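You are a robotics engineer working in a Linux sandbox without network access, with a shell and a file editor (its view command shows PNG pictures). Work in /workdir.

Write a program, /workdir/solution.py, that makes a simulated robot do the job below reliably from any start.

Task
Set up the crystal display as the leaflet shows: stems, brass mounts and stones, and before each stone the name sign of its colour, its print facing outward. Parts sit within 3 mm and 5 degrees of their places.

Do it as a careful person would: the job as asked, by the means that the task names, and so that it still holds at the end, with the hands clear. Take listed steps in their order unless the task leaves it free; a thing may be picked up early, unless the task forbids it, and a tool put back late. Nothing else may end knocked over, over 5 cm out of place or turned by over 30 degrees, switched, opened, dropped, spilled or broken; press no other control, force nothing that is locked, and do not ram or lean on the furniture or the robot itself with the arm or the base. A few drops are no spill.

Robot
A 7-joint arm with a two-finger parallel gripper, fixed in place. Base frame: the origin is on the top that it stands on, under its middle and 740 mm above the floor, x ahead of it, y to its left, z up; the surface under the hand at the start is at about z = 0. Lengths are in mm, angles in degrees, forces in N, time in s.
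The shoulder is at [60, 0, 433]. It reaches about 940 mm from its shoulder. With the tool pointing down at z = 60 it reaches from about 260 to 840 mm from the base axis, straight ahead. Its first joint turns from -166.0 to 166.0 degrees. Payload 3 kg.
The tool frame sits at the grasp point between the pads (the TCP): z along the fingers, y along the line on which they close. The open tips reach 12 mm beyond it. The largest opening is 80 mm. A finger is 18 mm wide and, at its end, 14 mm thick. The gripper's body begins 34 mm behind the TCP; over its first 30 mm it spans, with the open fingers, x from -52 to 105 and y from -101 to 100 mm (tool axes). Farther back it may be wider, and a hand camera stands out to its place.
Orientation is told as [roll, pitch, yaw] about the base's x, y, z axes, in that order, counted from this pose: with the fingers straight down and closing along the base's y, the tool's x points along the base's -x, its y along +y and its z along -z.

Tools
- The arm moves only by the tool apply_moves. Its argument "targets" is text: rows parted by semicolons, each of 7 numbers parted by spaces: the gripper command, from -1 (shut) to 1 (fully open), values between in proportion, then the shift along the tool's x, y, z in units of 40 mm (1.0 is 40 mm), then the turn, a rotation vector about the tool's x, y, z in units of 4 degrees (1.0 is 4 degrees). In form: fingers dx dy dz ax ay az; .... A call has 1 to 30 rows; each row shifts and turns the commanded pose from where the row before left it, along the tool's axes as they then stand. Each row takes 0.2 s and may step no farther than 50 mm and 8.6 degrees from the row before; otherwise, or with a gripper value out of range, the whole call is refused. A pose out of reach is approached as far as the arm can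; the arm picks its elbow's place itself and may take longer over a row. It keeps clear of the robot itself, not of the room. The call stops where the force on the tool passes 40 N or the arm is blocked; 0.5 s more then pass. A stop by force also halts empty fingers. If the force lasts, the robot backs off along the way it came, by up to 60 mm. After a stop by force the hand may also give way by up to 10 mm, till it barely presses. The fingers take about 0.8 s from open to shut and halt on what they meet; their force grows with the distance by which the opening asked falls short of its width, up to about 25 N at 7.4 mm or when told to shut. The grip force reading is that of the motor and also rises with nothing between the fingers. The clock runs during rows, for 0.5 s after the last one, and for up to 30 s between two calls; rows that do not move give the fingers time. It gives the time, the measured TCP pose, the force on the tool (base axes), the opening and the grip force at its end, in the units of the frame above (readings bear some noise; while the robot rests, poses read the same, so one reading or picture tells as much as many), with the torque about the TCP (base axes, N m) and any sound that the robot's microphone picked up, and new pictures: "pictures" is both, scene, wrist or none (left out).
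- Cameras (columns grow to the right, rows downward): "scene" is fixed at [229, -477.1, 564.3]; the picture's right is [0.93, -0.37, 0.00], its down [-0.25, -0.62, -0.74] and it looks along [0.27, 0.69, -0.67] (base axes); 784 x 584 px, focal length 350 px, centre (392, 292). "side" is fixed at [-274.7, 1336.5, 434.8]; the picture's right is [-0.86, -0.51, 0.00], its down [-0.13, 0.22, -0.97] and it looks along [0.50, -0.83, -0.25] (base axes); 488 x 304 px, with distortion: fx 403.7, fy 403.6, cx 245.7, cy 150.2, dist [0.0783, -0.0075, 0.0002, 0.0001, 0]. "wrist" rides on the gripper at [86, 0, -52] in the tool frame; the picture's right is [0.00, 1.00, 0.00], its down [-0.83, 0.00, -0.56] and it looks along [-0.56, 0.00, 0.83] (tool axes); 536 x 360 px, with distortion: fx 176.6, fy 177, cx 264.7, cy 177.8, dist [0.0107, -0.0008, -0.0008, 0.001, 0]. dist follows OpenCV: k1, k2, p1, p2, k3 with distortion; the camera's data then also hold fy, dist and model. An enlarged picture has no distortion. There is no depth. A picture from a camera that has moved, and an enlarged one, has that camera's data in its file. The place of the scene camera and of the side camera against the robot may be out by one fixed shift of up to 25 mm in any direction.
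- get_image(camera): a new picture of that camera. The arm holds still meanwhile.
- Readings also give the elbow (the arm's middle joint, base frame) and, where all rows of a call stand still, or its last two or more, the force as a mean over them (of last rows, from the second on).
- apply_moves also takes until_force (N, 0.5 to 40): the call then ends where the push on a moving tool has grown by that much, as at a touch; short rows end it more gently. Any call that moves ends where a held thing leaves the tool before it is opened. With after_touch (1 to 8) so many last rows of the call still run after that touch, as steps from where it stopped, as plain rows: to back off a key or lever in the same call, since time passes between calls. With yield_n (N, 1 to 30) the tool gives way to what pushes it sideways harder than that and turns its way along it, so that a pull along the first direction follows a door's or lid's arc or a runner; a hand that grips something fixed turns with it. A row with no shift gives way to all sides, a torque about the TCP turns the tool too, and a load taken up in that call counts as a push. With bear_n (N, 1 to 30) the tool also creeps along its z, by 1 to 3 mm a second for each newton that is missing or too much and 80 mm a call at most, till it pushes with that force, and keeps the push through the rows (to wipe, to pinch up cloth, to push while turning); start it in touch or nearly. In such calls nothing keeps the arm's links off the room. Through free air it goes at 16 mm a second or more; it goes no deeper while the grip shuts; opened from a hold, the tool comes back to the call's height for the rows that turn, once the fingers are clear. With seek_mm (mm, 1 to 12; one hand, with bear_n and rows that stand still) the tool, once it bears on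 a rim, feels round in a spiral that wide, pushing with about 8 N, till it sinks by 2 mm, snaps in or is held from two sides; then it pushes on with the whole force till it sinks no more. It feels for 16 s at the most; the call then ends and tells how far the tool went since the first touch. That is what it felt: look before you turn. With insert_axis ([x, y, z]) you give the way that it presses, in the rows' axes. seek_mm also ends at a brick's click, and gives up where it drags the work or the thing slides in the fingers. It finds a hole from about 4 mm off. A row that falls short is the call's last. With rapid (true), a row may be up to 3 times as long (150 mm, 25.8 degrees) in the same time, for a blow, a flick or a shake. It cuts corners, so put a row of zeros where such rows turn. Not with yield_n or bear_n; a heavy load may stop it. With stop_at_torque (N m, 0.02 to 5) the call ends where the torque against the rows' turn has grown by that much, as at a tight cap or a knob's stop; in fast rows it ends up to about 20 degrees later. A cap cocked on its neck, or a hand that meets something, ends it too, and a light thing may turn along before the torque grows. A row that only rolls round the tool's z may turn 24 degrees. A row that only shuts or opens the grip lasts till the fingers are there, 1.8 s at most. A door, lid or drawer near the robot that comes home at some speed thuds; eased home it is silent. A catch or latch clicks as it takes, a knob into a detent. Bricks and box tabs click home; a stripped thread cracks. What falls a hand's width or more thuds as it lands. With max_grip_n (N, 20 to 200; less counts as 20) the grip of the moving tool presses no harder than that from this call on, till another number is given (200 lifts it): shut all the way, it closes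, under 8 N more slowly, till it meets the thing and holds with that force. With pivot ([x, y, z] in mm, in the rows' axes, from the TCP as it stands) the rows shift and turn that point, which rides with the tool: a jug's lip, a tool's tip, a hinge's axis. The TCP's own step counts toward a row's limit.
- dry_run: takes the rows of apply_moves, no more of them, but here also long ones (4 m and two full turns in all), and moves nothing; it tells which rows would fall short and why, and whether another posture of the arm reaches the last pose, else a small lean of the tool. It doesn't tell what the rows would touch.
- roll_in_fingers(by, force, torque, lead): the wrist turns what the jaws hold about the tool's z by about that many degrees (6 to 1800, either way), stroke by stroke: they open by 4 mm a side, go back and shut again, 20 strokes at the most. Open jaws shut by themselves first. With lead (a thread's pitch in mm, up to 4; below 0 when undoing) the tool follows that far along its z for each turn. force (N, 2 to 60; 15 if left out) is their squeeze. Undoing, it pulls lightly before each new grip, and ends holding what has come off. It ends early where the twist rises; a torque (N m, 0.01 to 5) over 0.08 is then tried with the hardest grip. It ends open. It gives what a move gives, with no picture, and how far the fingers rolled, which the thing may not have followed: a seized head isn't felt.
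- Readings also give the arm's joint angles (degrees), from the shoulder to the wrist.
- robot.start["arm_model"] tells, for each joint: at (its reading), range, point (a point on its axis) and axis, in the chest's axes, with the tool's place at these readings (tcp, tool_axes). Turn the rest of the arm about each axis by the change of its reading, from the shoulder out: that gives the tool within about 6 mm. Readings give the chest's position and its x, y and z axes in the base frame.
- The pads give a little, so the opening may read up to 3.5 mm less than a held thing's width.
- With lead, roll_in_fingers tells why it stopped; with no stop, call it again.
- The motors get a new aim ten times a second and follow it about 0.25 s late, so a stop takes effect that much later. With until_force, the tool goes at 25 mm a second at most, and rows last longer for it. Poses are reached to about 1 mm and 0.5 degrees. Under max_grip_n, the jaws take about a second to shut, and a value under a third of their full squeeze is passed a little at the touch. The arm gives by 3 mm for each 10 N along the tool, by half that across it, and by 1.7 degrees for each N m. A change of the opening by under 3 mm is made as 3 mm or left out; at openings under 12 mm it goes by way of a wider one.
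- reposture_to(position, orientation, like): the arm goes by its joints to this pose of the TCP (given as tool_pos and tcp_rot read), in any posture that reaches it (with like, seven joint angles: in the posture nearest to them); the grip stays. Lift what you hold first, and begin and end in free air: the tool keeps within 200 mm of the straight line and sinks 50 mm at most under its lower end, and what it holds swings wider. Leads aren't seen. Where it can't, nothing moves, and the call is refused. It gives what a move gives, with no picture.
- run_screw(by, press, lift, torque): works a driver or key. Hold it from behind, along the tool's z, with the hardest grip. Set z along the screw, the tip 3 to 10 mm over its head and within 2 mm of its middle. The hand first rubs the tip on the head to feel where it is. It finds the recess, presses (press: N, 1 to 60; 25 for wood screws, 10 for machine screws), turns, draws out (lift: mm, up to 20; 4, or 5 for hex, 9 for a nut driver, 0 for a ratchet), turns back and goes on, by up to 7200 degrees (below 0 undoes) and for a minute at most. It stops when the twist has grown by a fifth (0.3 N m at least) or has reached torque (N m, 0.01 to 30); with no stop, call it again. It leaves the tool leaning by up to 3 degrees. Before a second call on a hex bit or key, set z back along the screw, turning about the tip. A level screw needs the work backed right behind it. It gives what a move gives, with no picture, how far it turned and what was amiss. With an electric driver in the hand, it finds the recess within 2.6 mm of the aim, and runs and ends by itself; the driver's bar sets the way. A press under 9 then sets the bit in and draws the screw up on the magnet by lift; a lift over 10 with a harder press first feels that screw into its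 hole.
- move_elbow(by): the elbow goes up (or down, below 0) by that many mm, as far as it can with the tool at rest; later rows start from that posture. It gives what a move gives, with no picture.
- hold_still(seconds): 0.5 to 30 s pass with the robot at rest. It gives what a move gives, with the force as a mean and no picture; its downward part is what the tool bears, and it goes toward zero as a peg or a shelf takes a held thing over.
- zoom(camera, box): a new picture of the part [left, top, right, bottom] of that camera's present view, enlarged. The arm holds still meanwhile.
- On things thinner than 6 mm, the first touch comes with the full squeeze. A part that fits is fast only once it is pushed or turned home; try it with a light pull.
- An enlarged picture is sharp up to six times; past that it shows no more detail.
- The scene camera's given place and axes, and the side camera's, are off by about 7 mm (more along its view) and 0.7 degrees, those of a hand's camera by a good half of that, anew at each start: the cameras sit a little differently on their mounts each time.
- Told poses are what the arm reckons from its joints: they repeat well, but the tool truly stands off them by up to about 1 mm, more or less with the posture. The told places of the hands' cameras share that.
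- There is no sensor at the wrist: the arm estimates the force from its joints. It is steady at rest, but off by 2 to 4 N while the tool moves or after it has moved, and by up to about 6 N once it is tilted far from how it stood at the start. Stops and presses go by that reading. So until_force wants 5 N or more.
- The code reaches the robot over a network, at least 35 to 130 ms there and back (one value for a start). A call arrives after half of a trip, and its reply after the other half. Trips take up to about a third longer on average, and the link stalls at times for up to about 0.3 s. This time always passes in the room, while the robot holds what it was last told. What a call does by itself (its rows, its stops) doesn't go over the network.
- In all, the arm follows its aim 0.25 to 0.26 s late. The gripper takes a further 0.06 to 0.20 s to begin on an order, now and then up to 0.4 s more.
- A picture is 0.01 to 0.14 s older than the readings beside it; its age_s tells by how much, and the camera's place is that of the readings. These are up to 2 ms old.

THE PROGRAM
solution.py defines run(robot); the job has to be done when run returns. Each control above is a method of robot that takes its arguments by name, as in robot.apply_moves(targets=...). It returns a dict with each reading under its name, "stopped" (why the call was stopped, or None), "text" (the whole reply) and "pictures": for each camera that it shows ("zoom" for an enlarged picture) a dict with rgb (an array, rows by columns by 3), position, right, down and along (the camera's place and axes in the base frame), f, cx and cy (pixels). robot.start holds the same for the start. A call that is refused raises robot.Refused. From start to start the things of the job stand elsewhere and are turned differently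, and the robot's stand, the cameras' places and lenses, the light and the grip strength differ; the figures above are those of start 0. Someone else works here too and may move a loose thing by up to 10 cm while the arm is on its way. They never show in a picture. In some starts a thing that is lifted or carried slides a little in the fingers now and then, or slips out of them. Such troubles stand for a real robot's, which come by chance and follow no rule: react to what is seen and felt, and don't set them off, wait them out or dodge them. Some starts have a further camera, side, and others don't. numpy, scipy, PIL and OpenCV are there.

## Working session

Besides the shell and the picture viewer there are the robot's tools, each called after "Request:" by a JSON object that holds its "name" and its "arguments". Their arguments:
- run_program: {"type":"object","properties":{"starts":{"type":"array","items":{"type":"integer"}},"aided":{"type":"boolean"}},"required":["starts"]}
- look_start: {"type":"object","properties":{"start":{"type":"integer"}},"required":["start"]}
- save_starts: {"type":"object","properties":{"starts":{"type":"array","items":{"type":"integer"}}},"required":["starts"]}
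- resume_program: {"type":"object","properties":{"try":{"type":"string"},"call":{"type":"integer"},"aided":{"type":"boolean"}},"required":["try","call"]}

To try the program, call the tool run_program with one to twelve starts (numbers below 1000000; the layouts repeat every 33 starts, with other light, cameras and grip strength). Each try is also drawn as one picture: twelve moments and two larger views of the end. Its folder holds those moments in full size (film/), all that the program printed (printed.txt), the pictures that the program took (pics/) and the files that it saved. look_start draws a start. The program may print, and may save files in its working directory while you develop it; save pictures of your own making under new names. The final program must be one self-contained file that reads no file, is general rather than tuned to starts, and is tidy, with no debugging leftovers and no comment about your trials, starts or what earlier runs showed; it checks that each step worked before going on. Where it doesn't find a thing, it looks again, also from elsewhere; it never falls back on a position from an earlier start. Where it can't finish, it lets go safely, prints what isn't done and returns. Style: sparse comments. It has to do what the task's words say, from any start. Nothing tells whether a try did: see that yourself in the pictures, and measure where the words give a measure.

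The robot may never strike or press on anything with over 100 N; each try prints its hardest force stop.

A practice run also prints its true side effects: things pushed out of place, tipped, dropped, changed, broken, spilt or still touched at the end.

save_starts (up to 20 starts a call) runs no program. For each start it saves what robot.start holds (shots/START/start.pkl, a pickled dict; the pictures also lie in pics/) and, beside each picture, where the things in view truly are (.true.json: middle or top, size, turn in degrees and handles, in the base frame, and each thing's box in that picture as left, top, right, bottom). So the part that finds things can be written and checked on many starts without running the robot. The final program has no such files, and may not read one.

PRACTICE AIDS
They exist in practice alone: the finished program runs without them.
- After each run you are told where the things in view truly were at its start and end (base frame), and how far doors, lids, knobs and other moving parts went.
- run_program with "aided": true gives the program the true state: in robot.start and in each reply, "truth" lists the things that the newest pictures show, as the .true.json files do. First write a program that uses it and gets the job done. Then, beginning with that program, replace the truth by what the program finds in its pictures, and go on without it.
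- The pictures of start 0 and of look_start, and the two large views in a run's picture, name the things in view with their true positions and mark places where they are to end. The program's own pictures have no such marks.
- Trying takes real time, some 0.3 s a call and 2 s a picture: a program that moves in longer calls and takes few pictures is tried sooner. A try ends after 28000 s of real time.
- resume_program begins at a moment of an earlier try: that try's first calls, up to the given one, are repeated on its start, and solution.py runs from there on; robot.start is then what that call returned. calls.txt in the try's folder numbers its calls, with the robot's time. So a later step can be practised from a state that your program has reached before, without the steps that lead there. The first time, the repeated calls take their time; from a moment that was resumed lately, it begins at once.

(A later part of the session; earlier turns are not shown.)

```bash
cd /workdir; cat src/50_plan.py src/55_grasp.py src/60_arm.py
```

```text
# ---------------------------------------------------------------- keeping clear

# Balls (x, y, z, radius) that cover the arm, by link, and the hand, in the tool's frame.
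ARM_BALLS = {
    2: [(0, 0, -200, 62), (0, 0, -130, 60), (0, 0, -70, 60)],
    3: [(0, 0, -55, 60), (0, 0, 55, 60), (-50, 50, 0, 60)],
    4: [(0, 0, -280, 60), (0, 10, -220, 60), (0, 55, -165, 45), (0, 78, -115, 38), (0, 82, -65, 40),
        (0, 60, 0, 60), (0, 90, 0, 46)],
    5: [(0, 0, 8, 52), (44, 0, 5, 50), (88, 40, 0, 48), (88, -10, 0, 47)],
}
HAND_BALLS = np.array(
    [(x, y, -45, 11) for x in (-9, 0, 9) for y in np.linspace(-91, 91, 15)]
    + [(0, y, z, 21) for y in np.linspace(-83, 83, 9) for z in (-62, -82)]
    + [(-41, y, z, 13.5) for y in (-7, 7) for z in (-52, -68)]
    + [(88, -6, -61, 19), (88, 6, -61, 19), (58, 0, -77, 11), (40, 0, -84, 11), (0, 0, -96, 32), (0, 0, -125, 46),
       (0, 0, -155, 45), (0, -66, -122, 25), (0, 60, -118, 16), (0, 90, -105, 14)], float)
FINGER_BALLS = np.array([(x, y, z, 5) for x in (-4.5, 4.5) for y in (5, 9.5) for z in (7.5, -2)]
                        + [(0, 11, -12, 9.5), (0, 15, -24, 11.5)], float)
ARM_LINK = np.concatenate([[k] * len(b) for k, b in ARM_BALLS.items()])
ARM_SPOT = np.concatenate([np.array(b, float) for b in ARM_BALLS.values()])
FAR = 60.0


def finger_balls(opening):
    one = FINGER_BALLS + [0, opening / 2, 0, 0]
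    return np.r_[one, one * [1, -1, 1, 1]]


def hand_balls(opening):
    return np.r_[HAND_BALLS, finger_balls(opening)]


def balls_of(shape, T):
    """Balls that fill a shape."""
    balls = []
    for block in shape.blocks:
        r = min(block.half.min(), 7.0)
        steps = [np.linspace(r - h, h - r, int(np.ceil((h - r) / 4)) + 1) for h in block.half]
        pts = np.stack(np.meshgrid(*steps), -1).reshape(-1, 3)
        if block.round:
            pts = np.concatenate([ring(block.half[0] - r, z, 12 if block.half[0] > r else 1) for z in steps[2]])
        balls.append(np.c_[apply(T @ block.T, pts), np.full(len(pts), r)])
    return np.concatenate(balls)


def gaps(pts, radii, blocks):
    """Least distance of each set of balls (n, balls, 3) from the blocks, up to FAR."""
    least = np.full(len(pts), FAR)
    if not len(pts):
        return least
    middle = pts.mean(1)
    size = (np.linalg.norm(pts - middle[:, None], axis=-1) + radii).max(1)
    for block in blocks:
        near = block.distance(middle) - size < least
        if near.any():
            least[near] = np.minimum(least[near], (block.distance(pts[near]) - radii).min(1))
    return least


def carried(balls, origins, axes):
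    return balls[:, :3] @ axes.transpose(0, 2, 1) + origins[:, None]


def hand_gaps(poses, balls, blocks):
    poses = np.reshape(poses, (-1, 4, 4))
    return gaps(carried(balls, poses[:, :3, 3], poses[:, :3, :3]), balls[:, 3], blocks)


def segment_gaps(pts, radii, a, b, radius):
    run = (b - a)[:, None]
    part = np.clip(((pts - a[:, None]) * run).sum(-1) / (run ** 2).sum(-1), 0, 1)
    return (np.linalg.norm(pts - a[:, None] - part[..., None] * run, axis=-1) - radii).min(1) - radius


def arm_gaps(q, blocks):
    """Clearance of the arm's links from the blocks, and of wrist and hand from the arm."""
    p, R = link_frames(q)
    pts = p[:, ARM_LINK] + np.einsum('nbij,bj->nbi', R[:, ARM_LINK], ARM_SPOT[:, :3])
    least = gaps(pts, ARM_SPOT[:, 3], blocks)
    big = HAND_BALLS[HAND_BALLS[:, 3] > 13]
    hand = carried(big, p[:, 6], R[:, 6])
    ends = np.concatenate([pts[:, -7:], hand], 1)
    radii = np.r_[ARM_SPOT[-7:, 3], big[:, 3]]
    across = 65 * R[:, 1, :, 2]
    for a, b, radius in ((p[:, 0] - 200 * Z, p[:, 0], 66), (p[:, 0] - across, p[:, 0] + across, 78),
                         (p[:, 0], p[:, 2], 66)):
        least = np.minimum(least, segment_gaps(ends, radii, a, b, radius))
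    return np.minimum(least, segment_gaps(hand, big[:, 3], p[:, 4] - 120 * R[:, 4, :, 2], p[:, 3], 55))


def posture_costs(q):
    room = joint_room(q)
    return ((np.maximum(0, 1 - room / [25, 25, 25, 12, 25, 25, 25]) ** 2).sum(1) * 3
            + (q[:, 2] / 110) ** 2 + (q[:, 4] / 110) ** 2 + (q[:, 4] / 120) ** 6
            + (np.maximum(0, abs(q[:, 0]) - 100) / 50) ** 2)


def best_postures(poses, blocks, start=None, count=1):
    """Postures for the last of a row of nearby tool poses from which the others can be tracked.

    Each comes as (cost, joints at every pose)."""
    q = postures(poses[0])
    q = q[joint_room(q).min(1) > 2.5]
    if not len(q):
        return []
    q = q[np.argsort(posture_costs(q))[:70]]
    cost, trail = np.zeros(len(q)), np.zeros((len(q), 0, 7))
    for k, T in enumerate(poses):
        miss = 0
        if k:
            q, miss = track(q, T)
        gap = arm_gaps(q, blocks)
        keep = (miss < 0.5) & (joint_room(q).min(1) > 2.5) & (gap > 8)
        if not keep.any():
            return []
        cost = np.maximum(cost, posture_costs(q) + 2 * np.maximum(0, 1 - gap / 40) ** 2)[keep]
        q, trail = q[keep], np.concatenate([trail, q[:, None]], 1)[keep]
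    cost = cost + (abs(trail[:, -1] - trail[:, 0]).max(1) / 50) ** 2
    if start is not None:
        cost = cost + abs(q - start) @ [1, 1, 1, 1, 1, 1, 0.5] / 400
    picks = []
    for i in np.argsort(cost):
        if len(picks) < count and all(abs(q[i] - t[-1]).max() > 30 for _, t in picks):
            picks.append((cost[i], trail[i]))
    return picks


class Router:
    """Finds ways through joint space that keep arm, hand and load off the blocks."""

    def __init__(self, balls, blocks, below):
        self.balls, self.blocks = balls, blocks + below
        self.rng = np.random.default_rng(1)

    def gaps(self, q):
        p, R = link_frames(q)
        hand = gaps(carried(self.balls, p[:, 6], R[:, 6]), self.balls[:, 3], self.blocks)
        lean = R[:, 6, 2, 2]
        return np.where(lean > 0.3, -1, np.minimum(hand, arm_gaps(q, self.blocks)))

    def clear(self, a, b):
        q = np.linspace(a, b, int(abs(b - a) @ [0.9, 0.9, 0.7, 0.7, 0.3, 0.3, 0.15]) + 3)
        need = np.full(len(q), self.margin)
        for end, gap in self.ends:
            need = np.minimum(need, gap - 1.5 + 0.6 * abs(q - end).max(1))
        return all((self.gaps(q[k::4]) >= need[k::4]).all() for k in (2, 0, 1, 3) if k < len(q))

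    def lifted(self, q, height):
        T = tool_pose(q)
        for z in np.arange(T[2, 3] + 40, height + 39, 40):
            T[2, 3] = z
            inward = T[:3, 3] - SHOULDER
            T[:2, 3] += unit(inward[:2]) * np.clip(400 - np.hypot(*inward[:2]), -1, 1) * 12
            higher, miss = track(q, T)
            if miss[0] < 30:
                q = np.clip(higher[0], JOINT_MIN + 3, JOINT_MAX - 3)
        return q

    def route(self, start, goal):
        self.ends = [(q, self.gaps(q)[0]) for q in (start, goal)]
        for self.margin in (22.0, 12.0):
            for height in (0, 130, 190, 250, 320, 400):
                way = [start, self.lifted(start, height), self.lifted(goal, height), goal]
                if all(self.clear(a, b) for a, b in zip(way, way[1:])):
                    return self.shortened(way)
            way = self.explore(start, goal)
            if way:
                return self.shortened(way)
        return None

    def explore(self, start, goal):
        trees = [[(start, None)], [(goal, None)]]
        for k in range(260):
            mix = self.rng.uniform()
            aim = mix * start + (1 - mix) * goal + self.rng.normal(0, 1, 7) * [25, 25, 25, 25, 30, 30, 20]
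            aim = np.clip(aim, JOINT_MIN + 5, JOINT_MAX - 5)
            tips = []
            for tree in trees[::1 if k % 2 else -1]:
                node = min(tree, key=lambda n: abs(n[0] - aim).sum())
                reach = min(1, (400 if tips else 30) / max(abs(aim - node[0]).max(), 1e-6))
                aim = node[0] + reach * (aim - node[0])
                if not self.clear(node[0], aim):
                    break
                tree.append((aim, node))
                tips.append(tree[-1])
            if len(tips) == 2:
                halves = [[], []]
                for half, node in zip(halves, tips[::1 if k % 2 else -1]):
                    while node:
                        half.append(node[0])
                        node = node[1]
                return halves[0][::-1] + halves[1][1:]
        return None

    def shortened(self, way):
        short, i = [way[0]], 0
        while i < len(way) - 1:
            i = next(j for j in range(len(way) - 1, i, -1) if j == i + 1 or self.clear(way[i], way[j]))
            if abs(way[i] - short[-1]).max() > 1e-6:
                short.append(way[i])
        return short


# ---------------------------------------------------------------- choosing grasps

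HOVER = 22.0


def for_hand(blocks):
    """The robot holds its hand a little off its own stand."""
    return [b.grown(8) if b is PLATE else b for b in blocks]


def shortfall(gap, enough):
    return np.maximum(0, 1 - gap / enough) ** 2


def within_reach(poses):
    wrist = poses[:, :3, 3] - 207 * poses[:, :3, 2]
    return np.linalg.norm(wrist - SHOULDER, axis=1) < 810


def lean_of(T):
    return angle(T[:3, 2], Z)


class Visit(NamedTuple):
    """How the tool takes or sets down a part; both ways lead from that spot out into free air."""
    cost: float
    turn: float
    at: np.ndarray
    empty: list
    loaded: list
    q_empty: np.ndarray
    q_loaded: np.ndarray


class Site:
    """A pose at which a part is taken or set down, among the things around it."""

    def __init__(self, scene, part, T, rise, margin, seat=None, avoid=()):
        self.kind, self.T, self.rise, self.margin, self.seat, self.avoid = part.kind, T, rise, margin, seat, avoid
        self.solid = scene.blocks(part) + scene.room
        self.blocks, self.low = for_hand(self.solid), [scene.low]
        self.own = [b.moved(T) for b in part.shape.blocks]
        self.turned = np.array([T @ upright(0, 0, 0, t) for t in part.kind.turns])

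    def drop(self, grip):
        return 0.0 if self.seat is None else grip.drop

    def screen(self, grip, helds):
        """Tool poses for each hold and each turn of the part, and what they cost the hand alone."""
        poses = (self.turned @ np.linalg.inv(helds)[:, None]).reshape(-1, 4, 4)
        poses[:, 2, 3] += self.drop(grip)
        tilt = np.degrees(np.arccos(np.clip(-poses[:, 2, 2], -1, 1)))
        costs = np.where((tilt < 72) & (abs(poses[:, 2, 1]) < 0.2) & within_reach(poses), (tilt / 42) ** 2, np.inf)
        for R in self.avoid:
            costs[abs(poses[:, :3, :3] - R).max((1, 2)) < 0.2] += 4
        for balls, blocks, least, price in (
                (finger_balls(grip.width + 2 * self.margin), self.blocks, 0.8, lambda gap: 2 * shortfall(gap, 5)),
                (HAND_BALLS, self.blocks, 2.5, lambda gap: 3 * shortfall(gap, 10) + shortfall(gap, 30)),
                (HAND_BALLS, self.own, 1.5, lambda gap: 0)):
            i = np.isfinite(costs)
            gap = hand_gaps(poses[i], balls, blocks)
            costs[i] += np.where(gap > least, price(gap), np.inf)
        return poses.reshape(len(helds), -1, 4, 4), costs.reshape(len(helds), -1)

    def leg(self, start, way, balls, load, blocks):
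        """The end of a straight way out into free air, its least clearance and its length."""
        steps = np.arange(0, 230, 10.0)
        poses = np.array([shifted(start, way * s) for s in steps])
        gap, free = hand_gaps(poses, balls, blocks), hand_gaps(poses, balls, self.low)
        if load is not None:
            gap = np.minimum(gap, hand_gaps(poses, load, self.solid))
            free = np.minimum(free, hand_gaps(poses, load, self.low))
        passable = np.minimum.accumulate(gap) > 0.8
        k = np.argmax(np.minimum(np.minimum(gap, free), 22) * (steps > 10) - 0.03 * steps - 99 * ~passable)
        price = steps[k] / 300 + 2 * shortfall(min(gap[k], free[k]), 20) + 2 * shortfall(gap[:k + 1].min(), 6)
        return poses[k], price if passable[k] and gap[k] > 6 else np.inf

    def hidden(self, tool, held):
        """How much of the seat the camera can't see from a tool pose."""
        pts = self.seat + ring(12, 0, 8)
        eye = (tool @ CAMERA)[:3, 3]
        blocks = [b.moved(tool @ held) for b in self.kind.shape.blocks] + [b.grown(-1) for b in self.solid]
        return np.any([b.hides(eye, pts) for b in blocks], 0).mean()

    def ways(self, at, held, grip):
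        spread, shut = hand_balls(grip.width + 2 * self.margin), hand_balls(grip.width)
        pts = apply(held, self.kind.shape.points)
        depth = -pts[abs(pts[:, 0]) < max(abs(pts[:, 0]).min() + 1, 30), 2].min()
        back = shifted(at, -max(depth + 20, 12) * at[:3, 2])
        risen = shifted(at, (self.rise - self.drop(grip)) * Z)
        if min(hand_gaps(np.linspace(at, back, 6), spread, self.blocks).min(),
               hand_gaps(np.linspace(at, risen, 6), shut, self.blocks).min()) < 0.8:
            return None
        cost, paths = 0.0, []
        for start, balls, load, blocks in ((back, spread, None, self.blocks + self.own),
                                           (risen, shut, balls_of(self.kind.shape, held), self.blocks)):
            options = []
            for way in (Z, -at[:3, 2], unit(Z - at[:3, 2]))[:1 + 2 * (at[2, 2] > -0.995)]:
                end, price = self.leg(start, way, balls, load, blocks)
                if load is not None and self.seat is not None:
                    price += 3 * min(self.hidden(T, held) for T in (start, end)) ** 2
                options.append((price, [start, end]))
            price, path = min(options, key=lambda o: o[0])
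            cost, paths = cost + price, paths + [path]
        return (cost, paths) if cost < np.inf else None

    def visit(self, grip, held, start=None, limit=np.inf):
        """The best way to hold the part here, with the part at the pose held in the tool."""
        (poses,), (costs,) = self.screen(grip, held[None])
        ranked = []
        for i in np.nonzero(costs < limit)[0]:
            found = best_postures([poses[i]], self.solid, start)
            if found:
                ranked.append((costs[i] + found[0][0], i))
        best, tried = None, 0
        for floor, i in sorted(ranked):
            if floor > (best.cost if best else limit) or tried == 4:
                break
            ways = self.ways(poses[i], held, grip)
            if not ways:
                continue
            price, (empty, loaded) = ways
            chain = [poses[i]] + empty + empty[:1] + [poses[i]] + loaded
            for effort, trail in best_postures(chain, self.solid, start):
                tried += 1
                if not best or costs[i] + price + effort < best.cost:
                    best = Visit(costs[i] + price + effort, self.kind.turns[i], poses[i], empty, loaded,
                                 trail[2], trail[-1])
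        return best

    def hold(self, grip, tilt):
        """The part's pose in the tool, which keeps its fingertips off the top that the part lies on."""
        held, lean = grip.held(tilt), lean_of(self.T)
        if lean < 30:
            return held
        slant = np.radians(np.sign(tilt) * (abs(tilt) - lean))
        up = np.array([np.sin(slant), 0, -np.cos(slant)])
        above = apply(self.T, grip.spot)[2] - apply(self.T, self.kind.shape.points)[:, 2].min()
        sunk = (apply(held, grip.spot) - [[9, 0, 12], [-9, 0, 12]]) @ up
        return shifted(held, -up * max(0.0, sunk.max() + 1.5 - above))


class Transfer(NamedTuple):
    cost: float
    grip: Grip
    held: np.ndarray
    take: Visit
    leave: Visit


def plan_transfer(source, target, start=None, patience=25):
    """The best grasp that serves at both sites; the awkward ones are tried only if the plain ones serve badly."""
    best, tilts = None, np.arange(-175, 180, 5)
    tilts = tilts[(abs(abs(tilts) - lean_of(source.T)) < 72) & (abs(abs(tilts) - lean_of(target.T)) < 72)]
    for plain in (True, False):
        options = []
        for grip in source.kind.grips:
            some = tilts[((tilts % 10 == 0) & (grip.cost < 2)) == plain]
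            if len(some) and not (best and grip.cost > best.cost - 1.5):
                helds = np.array([source.hold(grip, tilt) for tilt in some])
                first, second = (site.screen(grip, helds)[1].min(1) for site in (source, target))
                options += [(grip.cost + a + b, b, grip, held) for a, b, held in zip(first, second, helds)
                            if a + b < np.inf]
        for floor, rest, grip, held in sorted(options, key=lambda o: o[0])[:patience * (1 if plain else 3)]:
            limit = best.cost - grip.cost - 0.4 if best else np.inf
            if best and floor > best.cost - 1.2:
                break
            take = source.visit(grip, held, start, limit - rest - 0.4)
            leave = take and target.visit(grip, held, take.q_loaded, limit - take.cost)
            if leave and (not best or grip.cost + take.cost + leave.cost < best.cost):
                best = Transfer(grip.cost + take.cost + leave.cost, grip, held, take, leave)
        if best and best.cost < 5.5:
            break
    return best


def plan_view(scene, pts, distance, start, balls, wish):
    """A posture from which the camera sees some points from about that far; wish prices the line of sight."""
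    middle, blocks = pts.mean(0), scene.blocks() + scene.room
    options = []
    for yaw, tilt, scale in itertools.product(every(30), (-30, -10, 10, 30), (1, 1.35, 1.8)):
        R = turn(Z, yaw) @ turn(Y, tilt) @ DOWN
        for slant in (38, 20):
            sight = R @ turn(Y, -slant) @ Z
            T = pose(middle - sight * distance * scale - R @ CAMERA[:3, 3], R)
            options.append((wish(sight) + 3 * (scale - 1) + 0.4 * (slant < 30), T))
    poses = np.array([T for _, T in options])
    fine = within_reach(poses) & (hand_gaps(poses, balls, for_hand(blocks) + [scene.low]) > 22)
    best = np.inf, None
    for cost, T in sorted((o for o, ok in zip(options, fine) if ok), key=lambda o: o[0]):
        if cost > best[0] - 0.3:
            break
        eye = (T @ CAMERA)[:3, 3]
        cost += 8 * np.any([b.grown(-1).hides(eye, pts) for b in blocks], 0).mean()
        if cost < best[0] - 0.3:
            for effort, trail in best_postures([T], blocks, start):
                best = min(best, (cost + effort, trail[0]), key=lambda b: b[0])
    return best[1]


def along(way, within=15):
    return lambda sight: (angle(sight, way) / within) ** 2


def facing(normal):
    return lambda sight: 25 * shortfall(-sight @ normal, 0.6) + (angle(sight, -Z) / 90) ** 2


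# ---------------------------------------------------------------- driving the arm

FINEST = 0.19


class Arm:
    """The robot's controls in terms of poses, with its latest readings."""

    def __init__(self, robot):
        self.robot = robot
        self.grip = 1.0
        self.error = np.eye(4)
        self.read(robot.start)

    def read(self, reply):
        self.reply = reply
        R = Rotation.from_euler('xyz', reply['tcp_rot'], degrees=True).as_matrix() @ DOWN
        self.T = pose(reply['tool_pos'], R)
        self.q = np.array(reply['joint angles'], float)
        self.opening = float(reply['gripper_width'])
        self.force = np.array(reply['ft_force'], float)
        self.stopped = reply['stopped']

    def rows(self, start, goal, step, rest=0):
        shift, spin = goal[:3, 3] - start[:3, 3], rotvec(start[:3, :3].T @ goal[:3, :3])
        count = int(np.clip(np.ceil(max(np.linalg.norm(shift) / step, np.linalg.norm(spin) / 6)), 1, 30 - rest))
        rows = [np.r_[self.grip, (start[:3, :3] @ turn(spin, k / count)).T @ shift / count / 40, spin / count / 4]
                for k in range(count)]
        rows += [np.r_[self.grip, np.zeros(6)]] * rest
        return ';'.join(' '.join('%.5f' % v for v in row) for row in rows)

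    def miss(self, goal):
        return np.linalg.norm(goal[:3, 3] - self.T[:3, 3])

    def slide(self, goal, step=20.0, rest=0, **options):
        """Moves the tool in a straight line; tells whether it went unhindered."""
        self.read(self.robot.apply_moves(targets=self.rows(self.T, goal, step, rest), **options))
        return not self.stopped and self.miss(goal) < 3

    def settle(self, goal, within=0.35, tries=5):
        """Corrects the small sideways miss that a move leaves."""
        for _ in range(tries):
            miss = (goal - self.T)[:3, 3]
            if np.hypot(*miss[:2]) < within:
                return
            self.slide(pose(self.T[:3, 3] + miss * [0.7, 0.7, 0.5], goal[:3, :3]))

    def open_to(self, width):
        self.grip = float(np.clip(width / 40 - 1, -1, 1))
        self.slide(self.T, rest=2)

    def hop(self, q):
        T = tool_pose(q)
        angles = Rotation.from_matrix(T[:3, :3] @ DOWN.T).as_euler('xyz', degrees=True)
        try:
            self.read(self.robot.reposture_to(position=T[:3, 3].tolist(), orientation=angles.tolist(),
                                              like=q.tolist()))
        except self.robot.Refused:
            for step in np.linspace(self.q, q, int(abs(q - self.q).max() / 8) + 2)[1:]:
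                if not self.slide(tool_pose(step)):
                    return False
        return not self.stopped and self.miss(T) < 6

    def look(self, around=None, border=1.15):
        """A wrist picture, enlarged to the given points if there are any."""
        if around is None:
            picture = self.robot.get_image(camera='wrist')['pictures']['wrist']
        else:
            lens = self.robot.start['pictures']['wrist']
            size = np.array(lens['rgb'].shape[1::-1], float)
            c = apply(inv(self.T @ CAMERA @ self.error), around)
            uv = np.clip(c[:, :2] / np.maximum(c[:, 2:], 1) * lens['f'] + [lens['cx'], lens['cy']], 0, size)
            least = max(1 / 6, FINEST * lens['f'] / np.linalg.norm(c, axis=1).min())
            half = size / 2 * min(max((np.ptp(uv, axis=0) * border / size).max(), least), 0.99)
            middle = np.clip((uv.min(0) + uv.max(0)) / 2, half, size - half)
            frame_box = np.r_[middle - half, middle + half].round(1).tolist()
            picture = self.robot.zoom(camera='wrist', box=frame_box)['pictures']['zoom']
        return View(picture, self.T, self.opening).mount(self.error)
```

```bash
cd /workdir; cat src/70_job.py
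```

```text
# ---------------------------------------------------------------- looking over the table

class Trouble(Exception):
    """A step did not work as planned."""


class Mishap(Trouble):
    what = ''

    def __init__(self, part):
        super().__init__('the %s %s' % (part, self.what))
        self.part = part


class Missing(Mishap):
    what = 'is not where it was'


class Askew(Mishap):
    what = 'sits askew'


FOUND = 0.45
SURVEY = np.array([0, -34, 0, 142, 0, 82, 0.0])
LOOSE = [(MOUNT, None)] + [(kind, colour) for colour, kind in STONES.items()]


class Surveyor:
    """Moves the wrist camera about and keeps the scene up to date."""

    def __init__(self, robot):
        self.arm = Arm(robot)
        self.scene, self.views = None, []
        self.part = self.grip = self.held = self.taken = None
        self.last_seen = {}

    def balls(self):
        balls = hand_balls(self.arm.opening)
        return np.r_[balls, balls_of(self.part.shape, self.held)] if self.part else balls

    def gripping(self):
        return -min(3.8, self.grip.width / 2) < self.arm.opening - self.grip.width < 2.5

    def check_grip(self):
        if self.part and self.arm.opening < min(3.0, self.grip.width / 2):
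            part, self.part = self.part, None
            part.T = self.arm.T @ self.held
            raise Missing(part)

    def follow(self, way):
        for a, b in zip(way, way[1:]):
            for q in np.linspace(a, b, int(np.ceil((abs(b - a) / [45, 35, 45, 35, 50, 50, 120]).max())) + 1)[1:]:
                there = self.arm.hop(q)
                self.check_grip()
                if not there or np.linalg.norm(link_frames([q, self.arm.q])[0][:, 3:5].T @ [1, -1], axis=0).max() > 45:
                    return False
        return True

    def travel(self, q):
        arm = self.arm
        for _ in range(4):
            blocks = for_hand(self.scene.blocks(self.part)) + self.scene.room
            way = Router(self.balls(), blocks, [self.scene.low]).route(arm.q, q)
            if way and self.follow(way):
                return
            if arm.stopped:
                raise Trouble('stopped on the way: %s' % arm.stopped)
            if not way:
                arm.slide(shifted(arm.T, 30 * Z), until_force=15)
        if arm.miss(tool_pose(q)) > 6:
            raise Trouble('found no way')

    def see(self, pts, distance=260.0, wish=along(-Z, 70), stay=0.0, wide=False):
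        """A picture of some points; the arm stays if it sees them from within stay mm."""
        eye = self.arm.T @ CAMERA
        c = apply(inv(eye), pts)
        near = [b.moved(self.arm.T).grown(4) for b in hand_blocks(self.arm.opening)] + STAND
        inner = (pts + 3 * pts.mean(0)) / 4
        if not ((abs(c[:, :2]) < c[:, 2:] * [1.4, 0.95]).all() and np.linalg.norm(c, axis=1).mean() < stay
                and not any(b.hides(eye[:3, 3], pts).any() for b in near)
                and not any(b.grown(6).hides(eye[:3, 3], inner).any() for b in self.scene.blocks())):
            q = plan_view(self.scene, pts, distance, self.arm.q, self.balls(), wish)
            if q is None:
                raise Trouble('found no place to look from')
            self.travel(q)
        return self.arm.look(None if wide else pts)

    def sweep(self, near=None, known=(), reach=540.0):
        """Wide pictures of what the known views don't show of the mat, those near a point first."""
        scene = self.scene
        pts = mat_grid(scene.table, 10, 35.0, 25).reshape(-1, 3)
        pts = pts[np.min([b.distance(pts) for b in scene.blocks()], 0) > 25]
        pts = pts[(apply(inv(scene.leaflet.T), pts)[:, 0] < 0) | (abs(apply(inv(scene.leaflet.T), pts)[:, 1]) > 230)]
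        pts = pts[PLATE.distance(pts + 75 * Z) > 0]
        apart = np.linalg.norm(pts[:, None] - pts, axis=-1)

        def hidden(view):
            return ~view.sees(pts, scene.blocks()) | (np.linalg.norm(pts - view.eye, axis=1) > reach)

        todo = np.all([np.ones(len(pts), bool)] + [hidden(v) for v in known], 0)
        while todo.any():
            crowd = (apart < 110) @ todo.astype(int)
            merit = crowd if near is None else 4 * np.minimum(crowd, 15) - np.linalg.norm(pts - near, axis=1)
            k = np.where(todo, merit, -np.inf).argmax()
            if near is None and crowd[k] < 8:
                return
            patch = pts[todo & (apart[k] < 110)]
            todo &= apart[k] > 60
            try:
                view = self.see(patch, 340, wide=True)
            except Trouble:
                continue
            todo &= hidden(view)
            yield view

    def survey(self):
        arm = self.arm
        heading = np.degrees(np.arctan2(*(arm.T[:3, 3] - SHOULDER)[1::-1]))
        arm.hop(np.r_[heading, SURVEY[1:]])
        for heading in np.linspace(-90, 90, 7)[::1 if heading < 0 else -1]:
            if arm.hop(np.r_[heading, SURVEY[1:]]):
                self.views.append(arm.look())
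        self.scene = Scene(self.views)

    def calibrate(self):
        base = self.scene.base
        views = [self.see(base.points, far, along(base.T[:3, :3] @ way))
                 for far, way in ((260, (1, 0, -1.2)), (300, (0, 1, -3)), (240, (-1, 0, -2)), (300, (0, -1, -1.2)))]
        for spread in ((12, 12, 8, 3), (2, 2, 2, 1)):
            fits = [fit(BASE, base.T, [v], FREE[[0, 1, 2, 5]], spread, STAND) for v in views]
            good = [k for k, f in enumerate(fits) if f.score > 0.45]
            if len(good) < 3:
                raise Trouble('the base is not where it seemed')
            self.arm.error, base.T = calibrate([views[k] for k in good], [fits[k].T for k in good],
                                               self.arm.error, STAND)
            for view in self.views + views:
                view.mount(self.arm.error)
        self.views += list(self.sweep(known=self.views + views, reach=800.0))
        self.scene = Scene(self.views + views)
        self.scene.base.T = base.T

    def refit(self, thing, views, spread, blocks=None):
        blocks = self.scene.blocks(thing) if blocks is None else blocks
        return fit(thing.shape, thing.T, views, level_ways(thing.shape, thing.T), spread, blocks)

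    def find_again(self, thing):
        """Looks for a rack or the base that is not where it seemed."""
        scene, views = self.scene, []
        for view in self.sweep(thing.middle):
            views.append(view)
            found = find_block(thing.shape, views, scene.table, scene.mat, scene.blocks(thing, *scene.parts))
            if found.score > 0.62 and found.seen > 0.6:
                flip = thing.shape is not BASE and found.T[:3, 0] @ thing.T[:3, 0] < 0
                thing.T = found.T @ upright(0, 0, 0, 180 * flip)
                return
        raise Trouble('a rack or the base was not found')

    def see_rack(self, rack, height, wish):
        for again in (False, True):
            if again:
                self.find_again(rack)
            view = self.see(np.r_[rack.points, rack.points + (height - rack.shape.height) * Z], 300, wish())
            found = self.refit(rack, [view], (10, 10, 4))
            if found.score > 0.5:
                rack.T = found.T
                return view
        raise Trouble('a rack was not found')

    def count_stems(self):
        rack = self.scene.stem_rack

        def wish():
            return along(rack.T[:3, 0] * np.sign(rack.T[:3, 0] @ (rack.middle - SHOULDER)) - 1.2 * Z, 25)

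        view = self.see_rack(rack, 135, wish)
        merits = np.zeros((len(STEM_SEATS), len(STEM_LENGTHS)))
        for (i, seat), (length, kind) in itertools.product(enumerate(STEM_SEATS), STEMS.items()):
            found = fit(kind.shape, rack.T @ seat, [view], FREE[[0, 1, 3, 4]], (1, 1, 1, 1), rack.blocks)
            merits[i, np.equal(STEM_LENGTHS, length)] = (found.score - 0.4) * (length - 15)
        for i, k in zip(*optimize.linear_sum_assignment(-merits)):
            kind = STEMS[STEM_LENGTHS[k]]
            self.scene.parts.append(Thing(kind.shape, STEM_SEATS[i], kind, holder=rack))
        self.scene.low = under(68)

    def count_signs(self):
        rack = self.scene.sign_rack
        if rack.T[:3, 0] @ self.scene.table[:3, 0] < 0:
            rack.T = rack.T @ upright(0, 0, 0, 180)
        signs = [Thing(SIGN.shape, seat, SIGN, holder=rack) for seat in SIGN_SEATS]
        self.scene.parts += signs
        view = self.see_rack(rack, 45, lambda: facing(-rack.T[:3, 0]))
        misses = []
        for sign in signs:
            miss = self.print_misses(sign, view)
            for _ in range(2):
                if miss is None:
                    miss = self.print_misses(sign, self.see(sign.points, 250, facing(-sign.T[:3, 0])))
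                if miss is None:
                    sign.local = sign.local @ upright(0, 0, 0, 180)
            misses.append(np.full(len(HUES), 60.0) if miss is None else miss)
        for i, k in zip(*optimize.linear_sum_assignment(misses)):
            signs[i].colour = list(HUES)[k]

    def print_misses(self, sign, view):
        """How far the hue of a sign's front is from each colour, or None if no print shows."""
        y, z = np.meshgrid(np.linspace(-20, 20, 41), np.linspace(14, 28, 15))
        pts = apply(sign.T, np.c_[np.full(y.size, -2), y.ravel(), z.ravel()])
        pts = pts[view.sees(pts, self.scene.blocks(sign))]
        if len(pts) < 150 or unit(sign.middle - view.eye) @ sign.T[:3, 0] < 0.22:
            return None
        rgb = view.colours(pts)
        hue, chroma = hue_and_chroma(rgb, self.scene.mat)
        misses = np.median(hue_misses(hue[chroma >= np.median(chroma)]), 0)
        lettering = np.percentile(abs(np.diff(np.log(rgb.sum(1) + 20))), 85)
        return misses if lettering > 0.03 or misses[:-1].min() < 20 else None

    def read_leaflet(self):
        leaflet = self.scene.leaflet
        lower = frame(0, SHEET_HEIGHT / 2, -SHEET_WIDTH / 2, SHEET_WIDTH / 2, 0)
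        for far, aside in ((330, 0), (300, 0.4), (300, -0.4), (420, 0)):
            view = self.see(apply(leaflet.T @ SHEET, lower), far, along(leaflet.T[:3, :3] @ [1, aside, -0.9], 25))
            leaflet.T = self.refit(leaflet, [view], (12, 12, 2)).T
            design = read_design(view, leaflet.T)
            if design:
                return design
        raise Trouble('the leaflet could not be read')

    def missing(self):
        """The loose parts whose place is not known, as kind and colour."""
        parts = self.scene.parts
        wanted = [(kind, colour) for colour, kind in STONES.items() if not any(p.kind is kind for p in parts)]
        return wanted + [(MOUNT, None)] * (sum(p.kind is MOUNT for p in parts) < len(PLACES))

    def forget(self, part):
        for thing in [p for p in self.scene.parts if p.rests_on(part)]:
            self.last_seen[thing.kind.name, thing.colour] = thing.middle
            self.scene.parts.remove(thing)

    def notice(self, view, wanted, lying=False):
        """Adds the wanted parts that a view shows unaccounted for; tells whether there were any."""
        scene, news = self.scene, False
        for blob in scene.blobs(view)[:6]:
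            score, thing = scene.explain(blob, [view], wanted, lying)
            if score > 0.42 and all(np.linalg.norm(p.middle - thing.middle) > 15 for p in scene.parts):
                twins = [p for p in scene.parts if p.kind is thing.kind and p.colour and p.colour == thing.colour]
                if not any(p.holder or p is self.part for p in twins):
                    scene.parts = [p for p in scene.parts if p not in twins] + [thing]
                    news = True
        return news

    def review(self, view):
        """Compares the loose parts nearby with a wide view; tells whether any have come or gone."""
        scene, news = self.scene, False
        for part in [p for p in scene.parts if not p.holder and np.linalg.norm(p.middle - view.eye) < 330]:
            pts = (part.points[::3] + part.middle) / 2
            if view.sees(pts, [b.grown(3) for b in scene.blocks(part)]).all():
                if (stands_out(view.colours(pts), scene.mat_in(view)) > 0.5).mean() < 0.25:
                    self.forget(part)
                    news = True
        return self.notice(view, LOOSE) or news

    def gather(self, views, wanted, lying=False):
        """Takes a closer look at whatever stands on the mat unaccounted for."""
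        scene, spots = self.scene, []
        for blob in sorted((b for v in views for b in scene.blobs(v)), key=lambda b: b.grain):
            spot = blob.view.on_level(blob.uv, 22)[0]
            if all(np.linalg.norm(spot - s) > 35 for _, s in spots):
                score, thing = scene.explain(blob, views, wanted() if lying else LOOSE, lying)
                if score > 0.12:
                    spots.append((score, thing.middle))
        for _, spot in sorted(spots, key=lambda s: (s[0] < 0.28, np.arctan2(s[1][1], s[1][0]))):
            if wanted() and all(np.linalg.norm(p.middle - spot) > 25 for p in scene.parts):
                view = self.see(spot + corners(box((-45, -45, -25), (45, 45, 40))), 330, stay=600)
                self.notice(view, wanted() if lying else LOOSE, lying)

    def search(self, kind, colour):
        """Looks for a part, from where it was last seen outward; tells whether it turned up."""
        def count():
            return sum(p.kind is kind and p.colour == colour for p in self.scene.parts)

        before = count()
        for view in self.sweep(self.last_seen.get((kind.name, colour), self.scene.base.middle) * [1, 1, 0]):
            self.gather([view], lambda: [(kind, colour)] * (count() == before), True)
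            if count() > before:
                return True
        return False

    def take_stock(self):
        self.survey()
        self.calibrate()
        self.count_stems()
        design = self.read_leaflet()
        self.count_signs()
        self.gather(self.views, self.missing)
        for view in self.sweep(self.scene.base.middle, self.views) if self.missing() else ():
            self.gather([view], self.missing)
            if not self.missing():
                break
        return design
```

```bash
cd /workdir; cat src/80_build.py
```

```text
# ---------------------------------------------------------------- carrying parts

def next_try(tried, spread):
    """The likeliest offset of a seat, given those at which the part did not go in."""
    spots = np.stack(np.meshgrid(*[np.linspace(-3, 3, 25)] * 2), -1).reshape(-1, 2)
    belief = np.exp(-0.5 * ((spots / spread) ** 2).sum(1))
    for spot in tried:
        belief *= 1 - 0.97 * np.exp(-(np.linalg.norm(spots - spot, axis=1) / 0.8) ** 6)
    return spots[belief.argmax()]


class Handler(Surveyor):
    """Takes parts up and sets them down."""

    def source(self, part):
        depth = part.holder.shape.height - part.local[2, 3] if part.holder else 5
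        return Site(self.scene, part, part.T, depth + 6, 7.0, avoid=part.failed)

    def target(self, part, holder, seat):
        T = holder.T @ seat if holder else seat
        depth = holder.shape.height - seat[2, 3] if holder else 0.0
        return Site(self.scene, part, T, depth + HOVER, 4.0, T[:3, 3] + depth * Z)

    def plan(self, part, holder, seat):
        return plan_transfer(self.source(part), self.target(part, holder, seat), self.arm.q)

    def locate(self, part, spread):
        view = self.arm.look(np.r_[part.points + spread, part.points - spread], 1.3)
        found = self.refit(part, [view], (spread, spread, spread))
        if found.score < FOUND:
            raise Missing(part)
        part.T = found.T

    def grasp(self, part, plan):
        arm, visit, planned = self.arm, plan.take, part.T
        arm.open_to(plan.grip.width + 14)
        self.travel(visit.q_empty)
        if self.review(arm.look()):
            raise Trouble('things have been moved')
        for T, spread in ((visit.empty[0], 6), (visit.at, 3)):
            self.locate(part, spread)
            goal = part.T @ inv(planned) @ T
            if len(part.kind.turns) == len(ANY) and lean_of(planned) < 30:
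                goal = shifted(T, part.middle - apply(planned, part.shape.middle))
            if not arm.slide(goal, until_force=10) and arm.miss(goal) > 2.5:
                part.failed.append(T[:3, :3])
                arm.slide(visit.empty[0])
                raise Trouble('the hand met something at the %s' % part)
        arm.settle(goal, 0.6, 2)
        arm.open_to(0)
        self.grip, held = plan.grip, inv(arm.T) @ part.T
        if not self.gripping():
            part.failed.append(visit.at[:3, :3])
            self.let_go(visit)
            raise Trouble('the fingers missed the %s' % part)
        return self.squared(held, plan.held)

    @staticmethod
    def squared(held, planned):
        """The pads centre a part between them and turn it to their faces."""
        spin = rotvec(held[:3, :3] @ planned[:3, :3].T)
        if abs(spin).max() > 8:
            spin = np.zeros(3)
        return pose([held[0, 3], planned[1, 3], held[2, 3]], turn(Y, spin[1]) @ planned[:3, :3])

    def let_go(self, visit):
        arm = self.arm
        self.part = None
        arm.open_to(max(arm.opening, self.grip.width) + 8)
        offset = arm.T[:3, 3] - visit.at[:3, 3]
        for T in visit.empty:
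            arm.slide(pose(T[:3, 3] + offset, arm.T[:3, :3]))

    def take(self, part, plan):
        arm, visit = self.arm, plan.take
        self.held = self.taken = self.grasp(part, plan)
        offset = arm.T[:3, 3] - visit.at[:3, 3]
        for T in visit.loaded:
            arm.slide(pose(T[:3, 3] + offset, arm.T[:3, :3]), step=10, until_force=25)
            if not self.gripping():
                raise Missing(part)
        part.holder, part.seat, part.failed = None, None, []
        self.part = part

    def check_hold(self, view):
        """Measures how the part lies in the fingers; tells whether it has slid."""
        shape, tool = self.part.shape, self.arm.T

        def refined(T):
            return fit(shape, T, [view], ways_in(tool, T, range(6)), (2, 1, 2, 1, 2, 2), (),
                       (0.5, 0.4, 0.6, 0.4, 0.7, 1))

        best = kept = refined(tool @ self.taken)
        for sag in (0, 10, 20, 30)[:1 if kept.score > 0.6 else 4]:
            T = shifted(tool @ self.taken, -sag * Z)
            found = refined(fit(shape, T, [view], ways_in(tool, T, [0, 2, 4]), (6, 7, 22)).T)
            if found.score > max(best.score, kept.score + 0.12):
                best = found
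        self.held, self.part.T = inv(tool) @ best.T, best.T
        if best is not kept:
            self.taken = self.held
        return best is not kept

    def check_seat(self, holder, view):
        """Measures where the holder stands, which may lean in its own seat."""
        root = holder.root
        found = fit(root.shape, root.T, [view], FREE[[0, 1, 2, 5]], (3, 3, 2, 1), self.scene.blocks(root))
        if found.score < FOUND and found.seen > 0.12:
            self.find_again(root)
            raise Trouble('the base or a rack has been moved')
        root.T = found.T
        if holder is not root:
            found = self.measure(holder, [view])
            if found.score < FOUND - 0.1 and found.seen > 0.3:
                raise Missing(holder)
            holder.T = found.T

    def measure(self, part, views):
        """The fit of a seated part: upright in its place, or else leaning with what it stands on."""
        blocks = self.scene.blocks(part, *[p for p in self.scene.parts if p.holder is part and p is self.part])
        best = fit(part.shape, part.home, views, FREE[:3], (2, 2, 1), blocks, (0.6, 0.6, 0.2))
        if best.score < 0.62:
            foot = pose(part.home[:3, 3] * [1, 1, 0] + 20 * Z)
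            T = fit(part.shape, part.home, views, ways_in(foot, part.home, [3, 4]), (5, 5), blocks).T
            found = fit(part.shape, T, views, FREE, (2, 2, 2, 4, 4, 4), blocks, (1, 1, 1, 2, 2, 2))
            if found.score > best.score + 0.12:
                best = found
        return best

    def line_up(self, holder, seat):
        """Brings the part to just over its seat."""
        arm, part = self.arm, self.part
        for _ in range(4):
            site = self.target(part, holder, seat)
            visit = site.visit(self.grip, self.held, arm.q)
            if not visit:
                raise Trouble('the %s sits too awkwardly in the fingers' % part)
            self.travel(visit.q_loaded)
            for last in (False, True):
                view = arm.look(np.r_[apply(arm.T @ self.held, part.shape.points), site.seat + ring(35, 0, 8),
                                      [site.seat * [1, 1, 0] + BASE_TOP * Z]])
                if self.check_hold(view):
                    break
                if holder:
                    self.check_seat(holder, view)
                if last:
                    return visit
                goal = shifted(site.T @ upright(0, 0, 0, visit.turn) @ inv(self.held),
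                               site.rise * Z + self.target(part, holder, seat).seat - site.seat)
                arm.slide(goal, step=10, until_force=8)
                self.check_grip()
        raise Trouble('the %s keeps sliding in the fingers' % part)

    def feel_in(self, mouth, tries):
        """Dabs the part down around where its seat should be, till it goes in."""
        arm, tried = self.arm, []
        across = unit(np.cross(Z, mouth[:3, 1]))
        axes = np.stack([across, np.cross(Z, across)])
        for _ in range(tries):
            aim = shifted(mouth, next_try(tried, (1.1, 0.7)) @ axes + 2 * Z)
            arm.slide(aim, step=6, until_force=8)
            arm.settle(aim)
            tried.append(axes @ (arm.T - mouth)[:3, 3])
            arm.slide(shifted(arm.T, (mouth[2, 3] - 3.5 - arm.T[2, 3]) * Z), step=0.8, until_force=6)
            self.check_grip()
            if mouth[2, 3] - arm.T[2, 3] > 1.6:
                return True
            arm.slide(shifted(arm.T, 2.5 * Z), step=2.5)
        return False

    def put(self, holder, seat):
        arm, part = self.arm, self.part
        for tries in (6, 12, 20):
            visit = self.line_up(holder, seat)
            site = self.target(part, holder, seat)
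            spin = upright(0, 0, 0, visit.turn) @ inv(self.held)
            home = (holder.home @ seat if holder else seat) @ spin
            mouth = shifted(home, site.seat - apply(home @ self.held, (0, 0, 0)))
            if not holder or self.feel_in(mouth, tries):
                break
            arm.slide(shifted(mouth, HOVER * Z))
        else:
            raise Trouble('the %s does not go in' % part)
        for force in (7, 15):
            floor = home[2, 3] + (2 if self.grip.drop else -3)
            arm.slide(shifted(arm.T, (floor - arm.T[2, 3]) * Z), step=1.5, until_force=force)
            off = (home - arm.T)[:3, 3]
            if holder and np.hypot(*off[:2]) > 1.5:
                arm.slide(shifted(arm.T, off * [1, 1, 0] * (1 - 0.8 / np.hypot(*off[:2])) + 0.5 * Z), step=1.5)
            if -off[2] < 2 + self.grip.drop:
                break
        arm.slide(shifted(arm.T, 0.5 * Z))
        part.holder, part.seat, part.local = holder, seat if holder else None, seat
        self.let_go(visit)
        if not holder:
            self.locate(part, 8)
        elif not self.sits(part, arm.look(part.points, 1.6)):
            self.examine(part)

    def sits(self, part, view):
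        found = self.measure(part, [view])
        off = (found.T - part.home)[:3, 3] + (found.T - part.home)[:3, :3] @ part.shape.middle
        if found.score > FOUND:
            part.T = found.T
        return found.score > FOUND and np.linalg.norm(off) < 2.3 and lean_of(found.T) < 3.5

    def examine(self, part):
        """Looks at a seated part from the front and raises if it is not as it should be."""
        for aside in (0.8, -0.8):
            root = part.root
            pts = np.r_[part.points, part.middle * [1, 1, 0] + ring(50, BASE_TOP, 8)]
            view = self.see(pts, 230, along(root.T[:3, :3] @ [1, aside, -1.2], 30))
            self.check_seat(root, view)
            if self.sits(part, view):
                return
        if self.measure(part, [view]).score < FOUND:
            raise Missing(part)
        raise Askew(part)

    def drag(self, handle, shift):
        """Pulls the base or the sign rack along by a sign that stands in it."""
        arm, holder = self.arm, handle.holder
        plan = self.plan_drag(handle, shift)
        if not plan:
            raise Trouble('found no way to move the base or a rack')
        self.grasp(handle, plan)
        start = arm.T
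        arm.slide(shifted(start, shift), step=4, until_force=35)
        arm.settle(shifted(start, shift), 0.5, 2)
        holder.T = shifted(holder.T, (arm.T - start)[:3, 3] * [1, 1, 0])
        self.let_go(plan.leave)
        self.see_rack(holder, 45, lambda: along(-Z, 50))

    def plan_drag(self, handle, shift):
        source = self.source(handle)
        with self.scene.supposing({handle.holder: shifted(handle.holder.T, shift)}):
            return plan_transfer(source, self.source(handle), self.arm.q)
```

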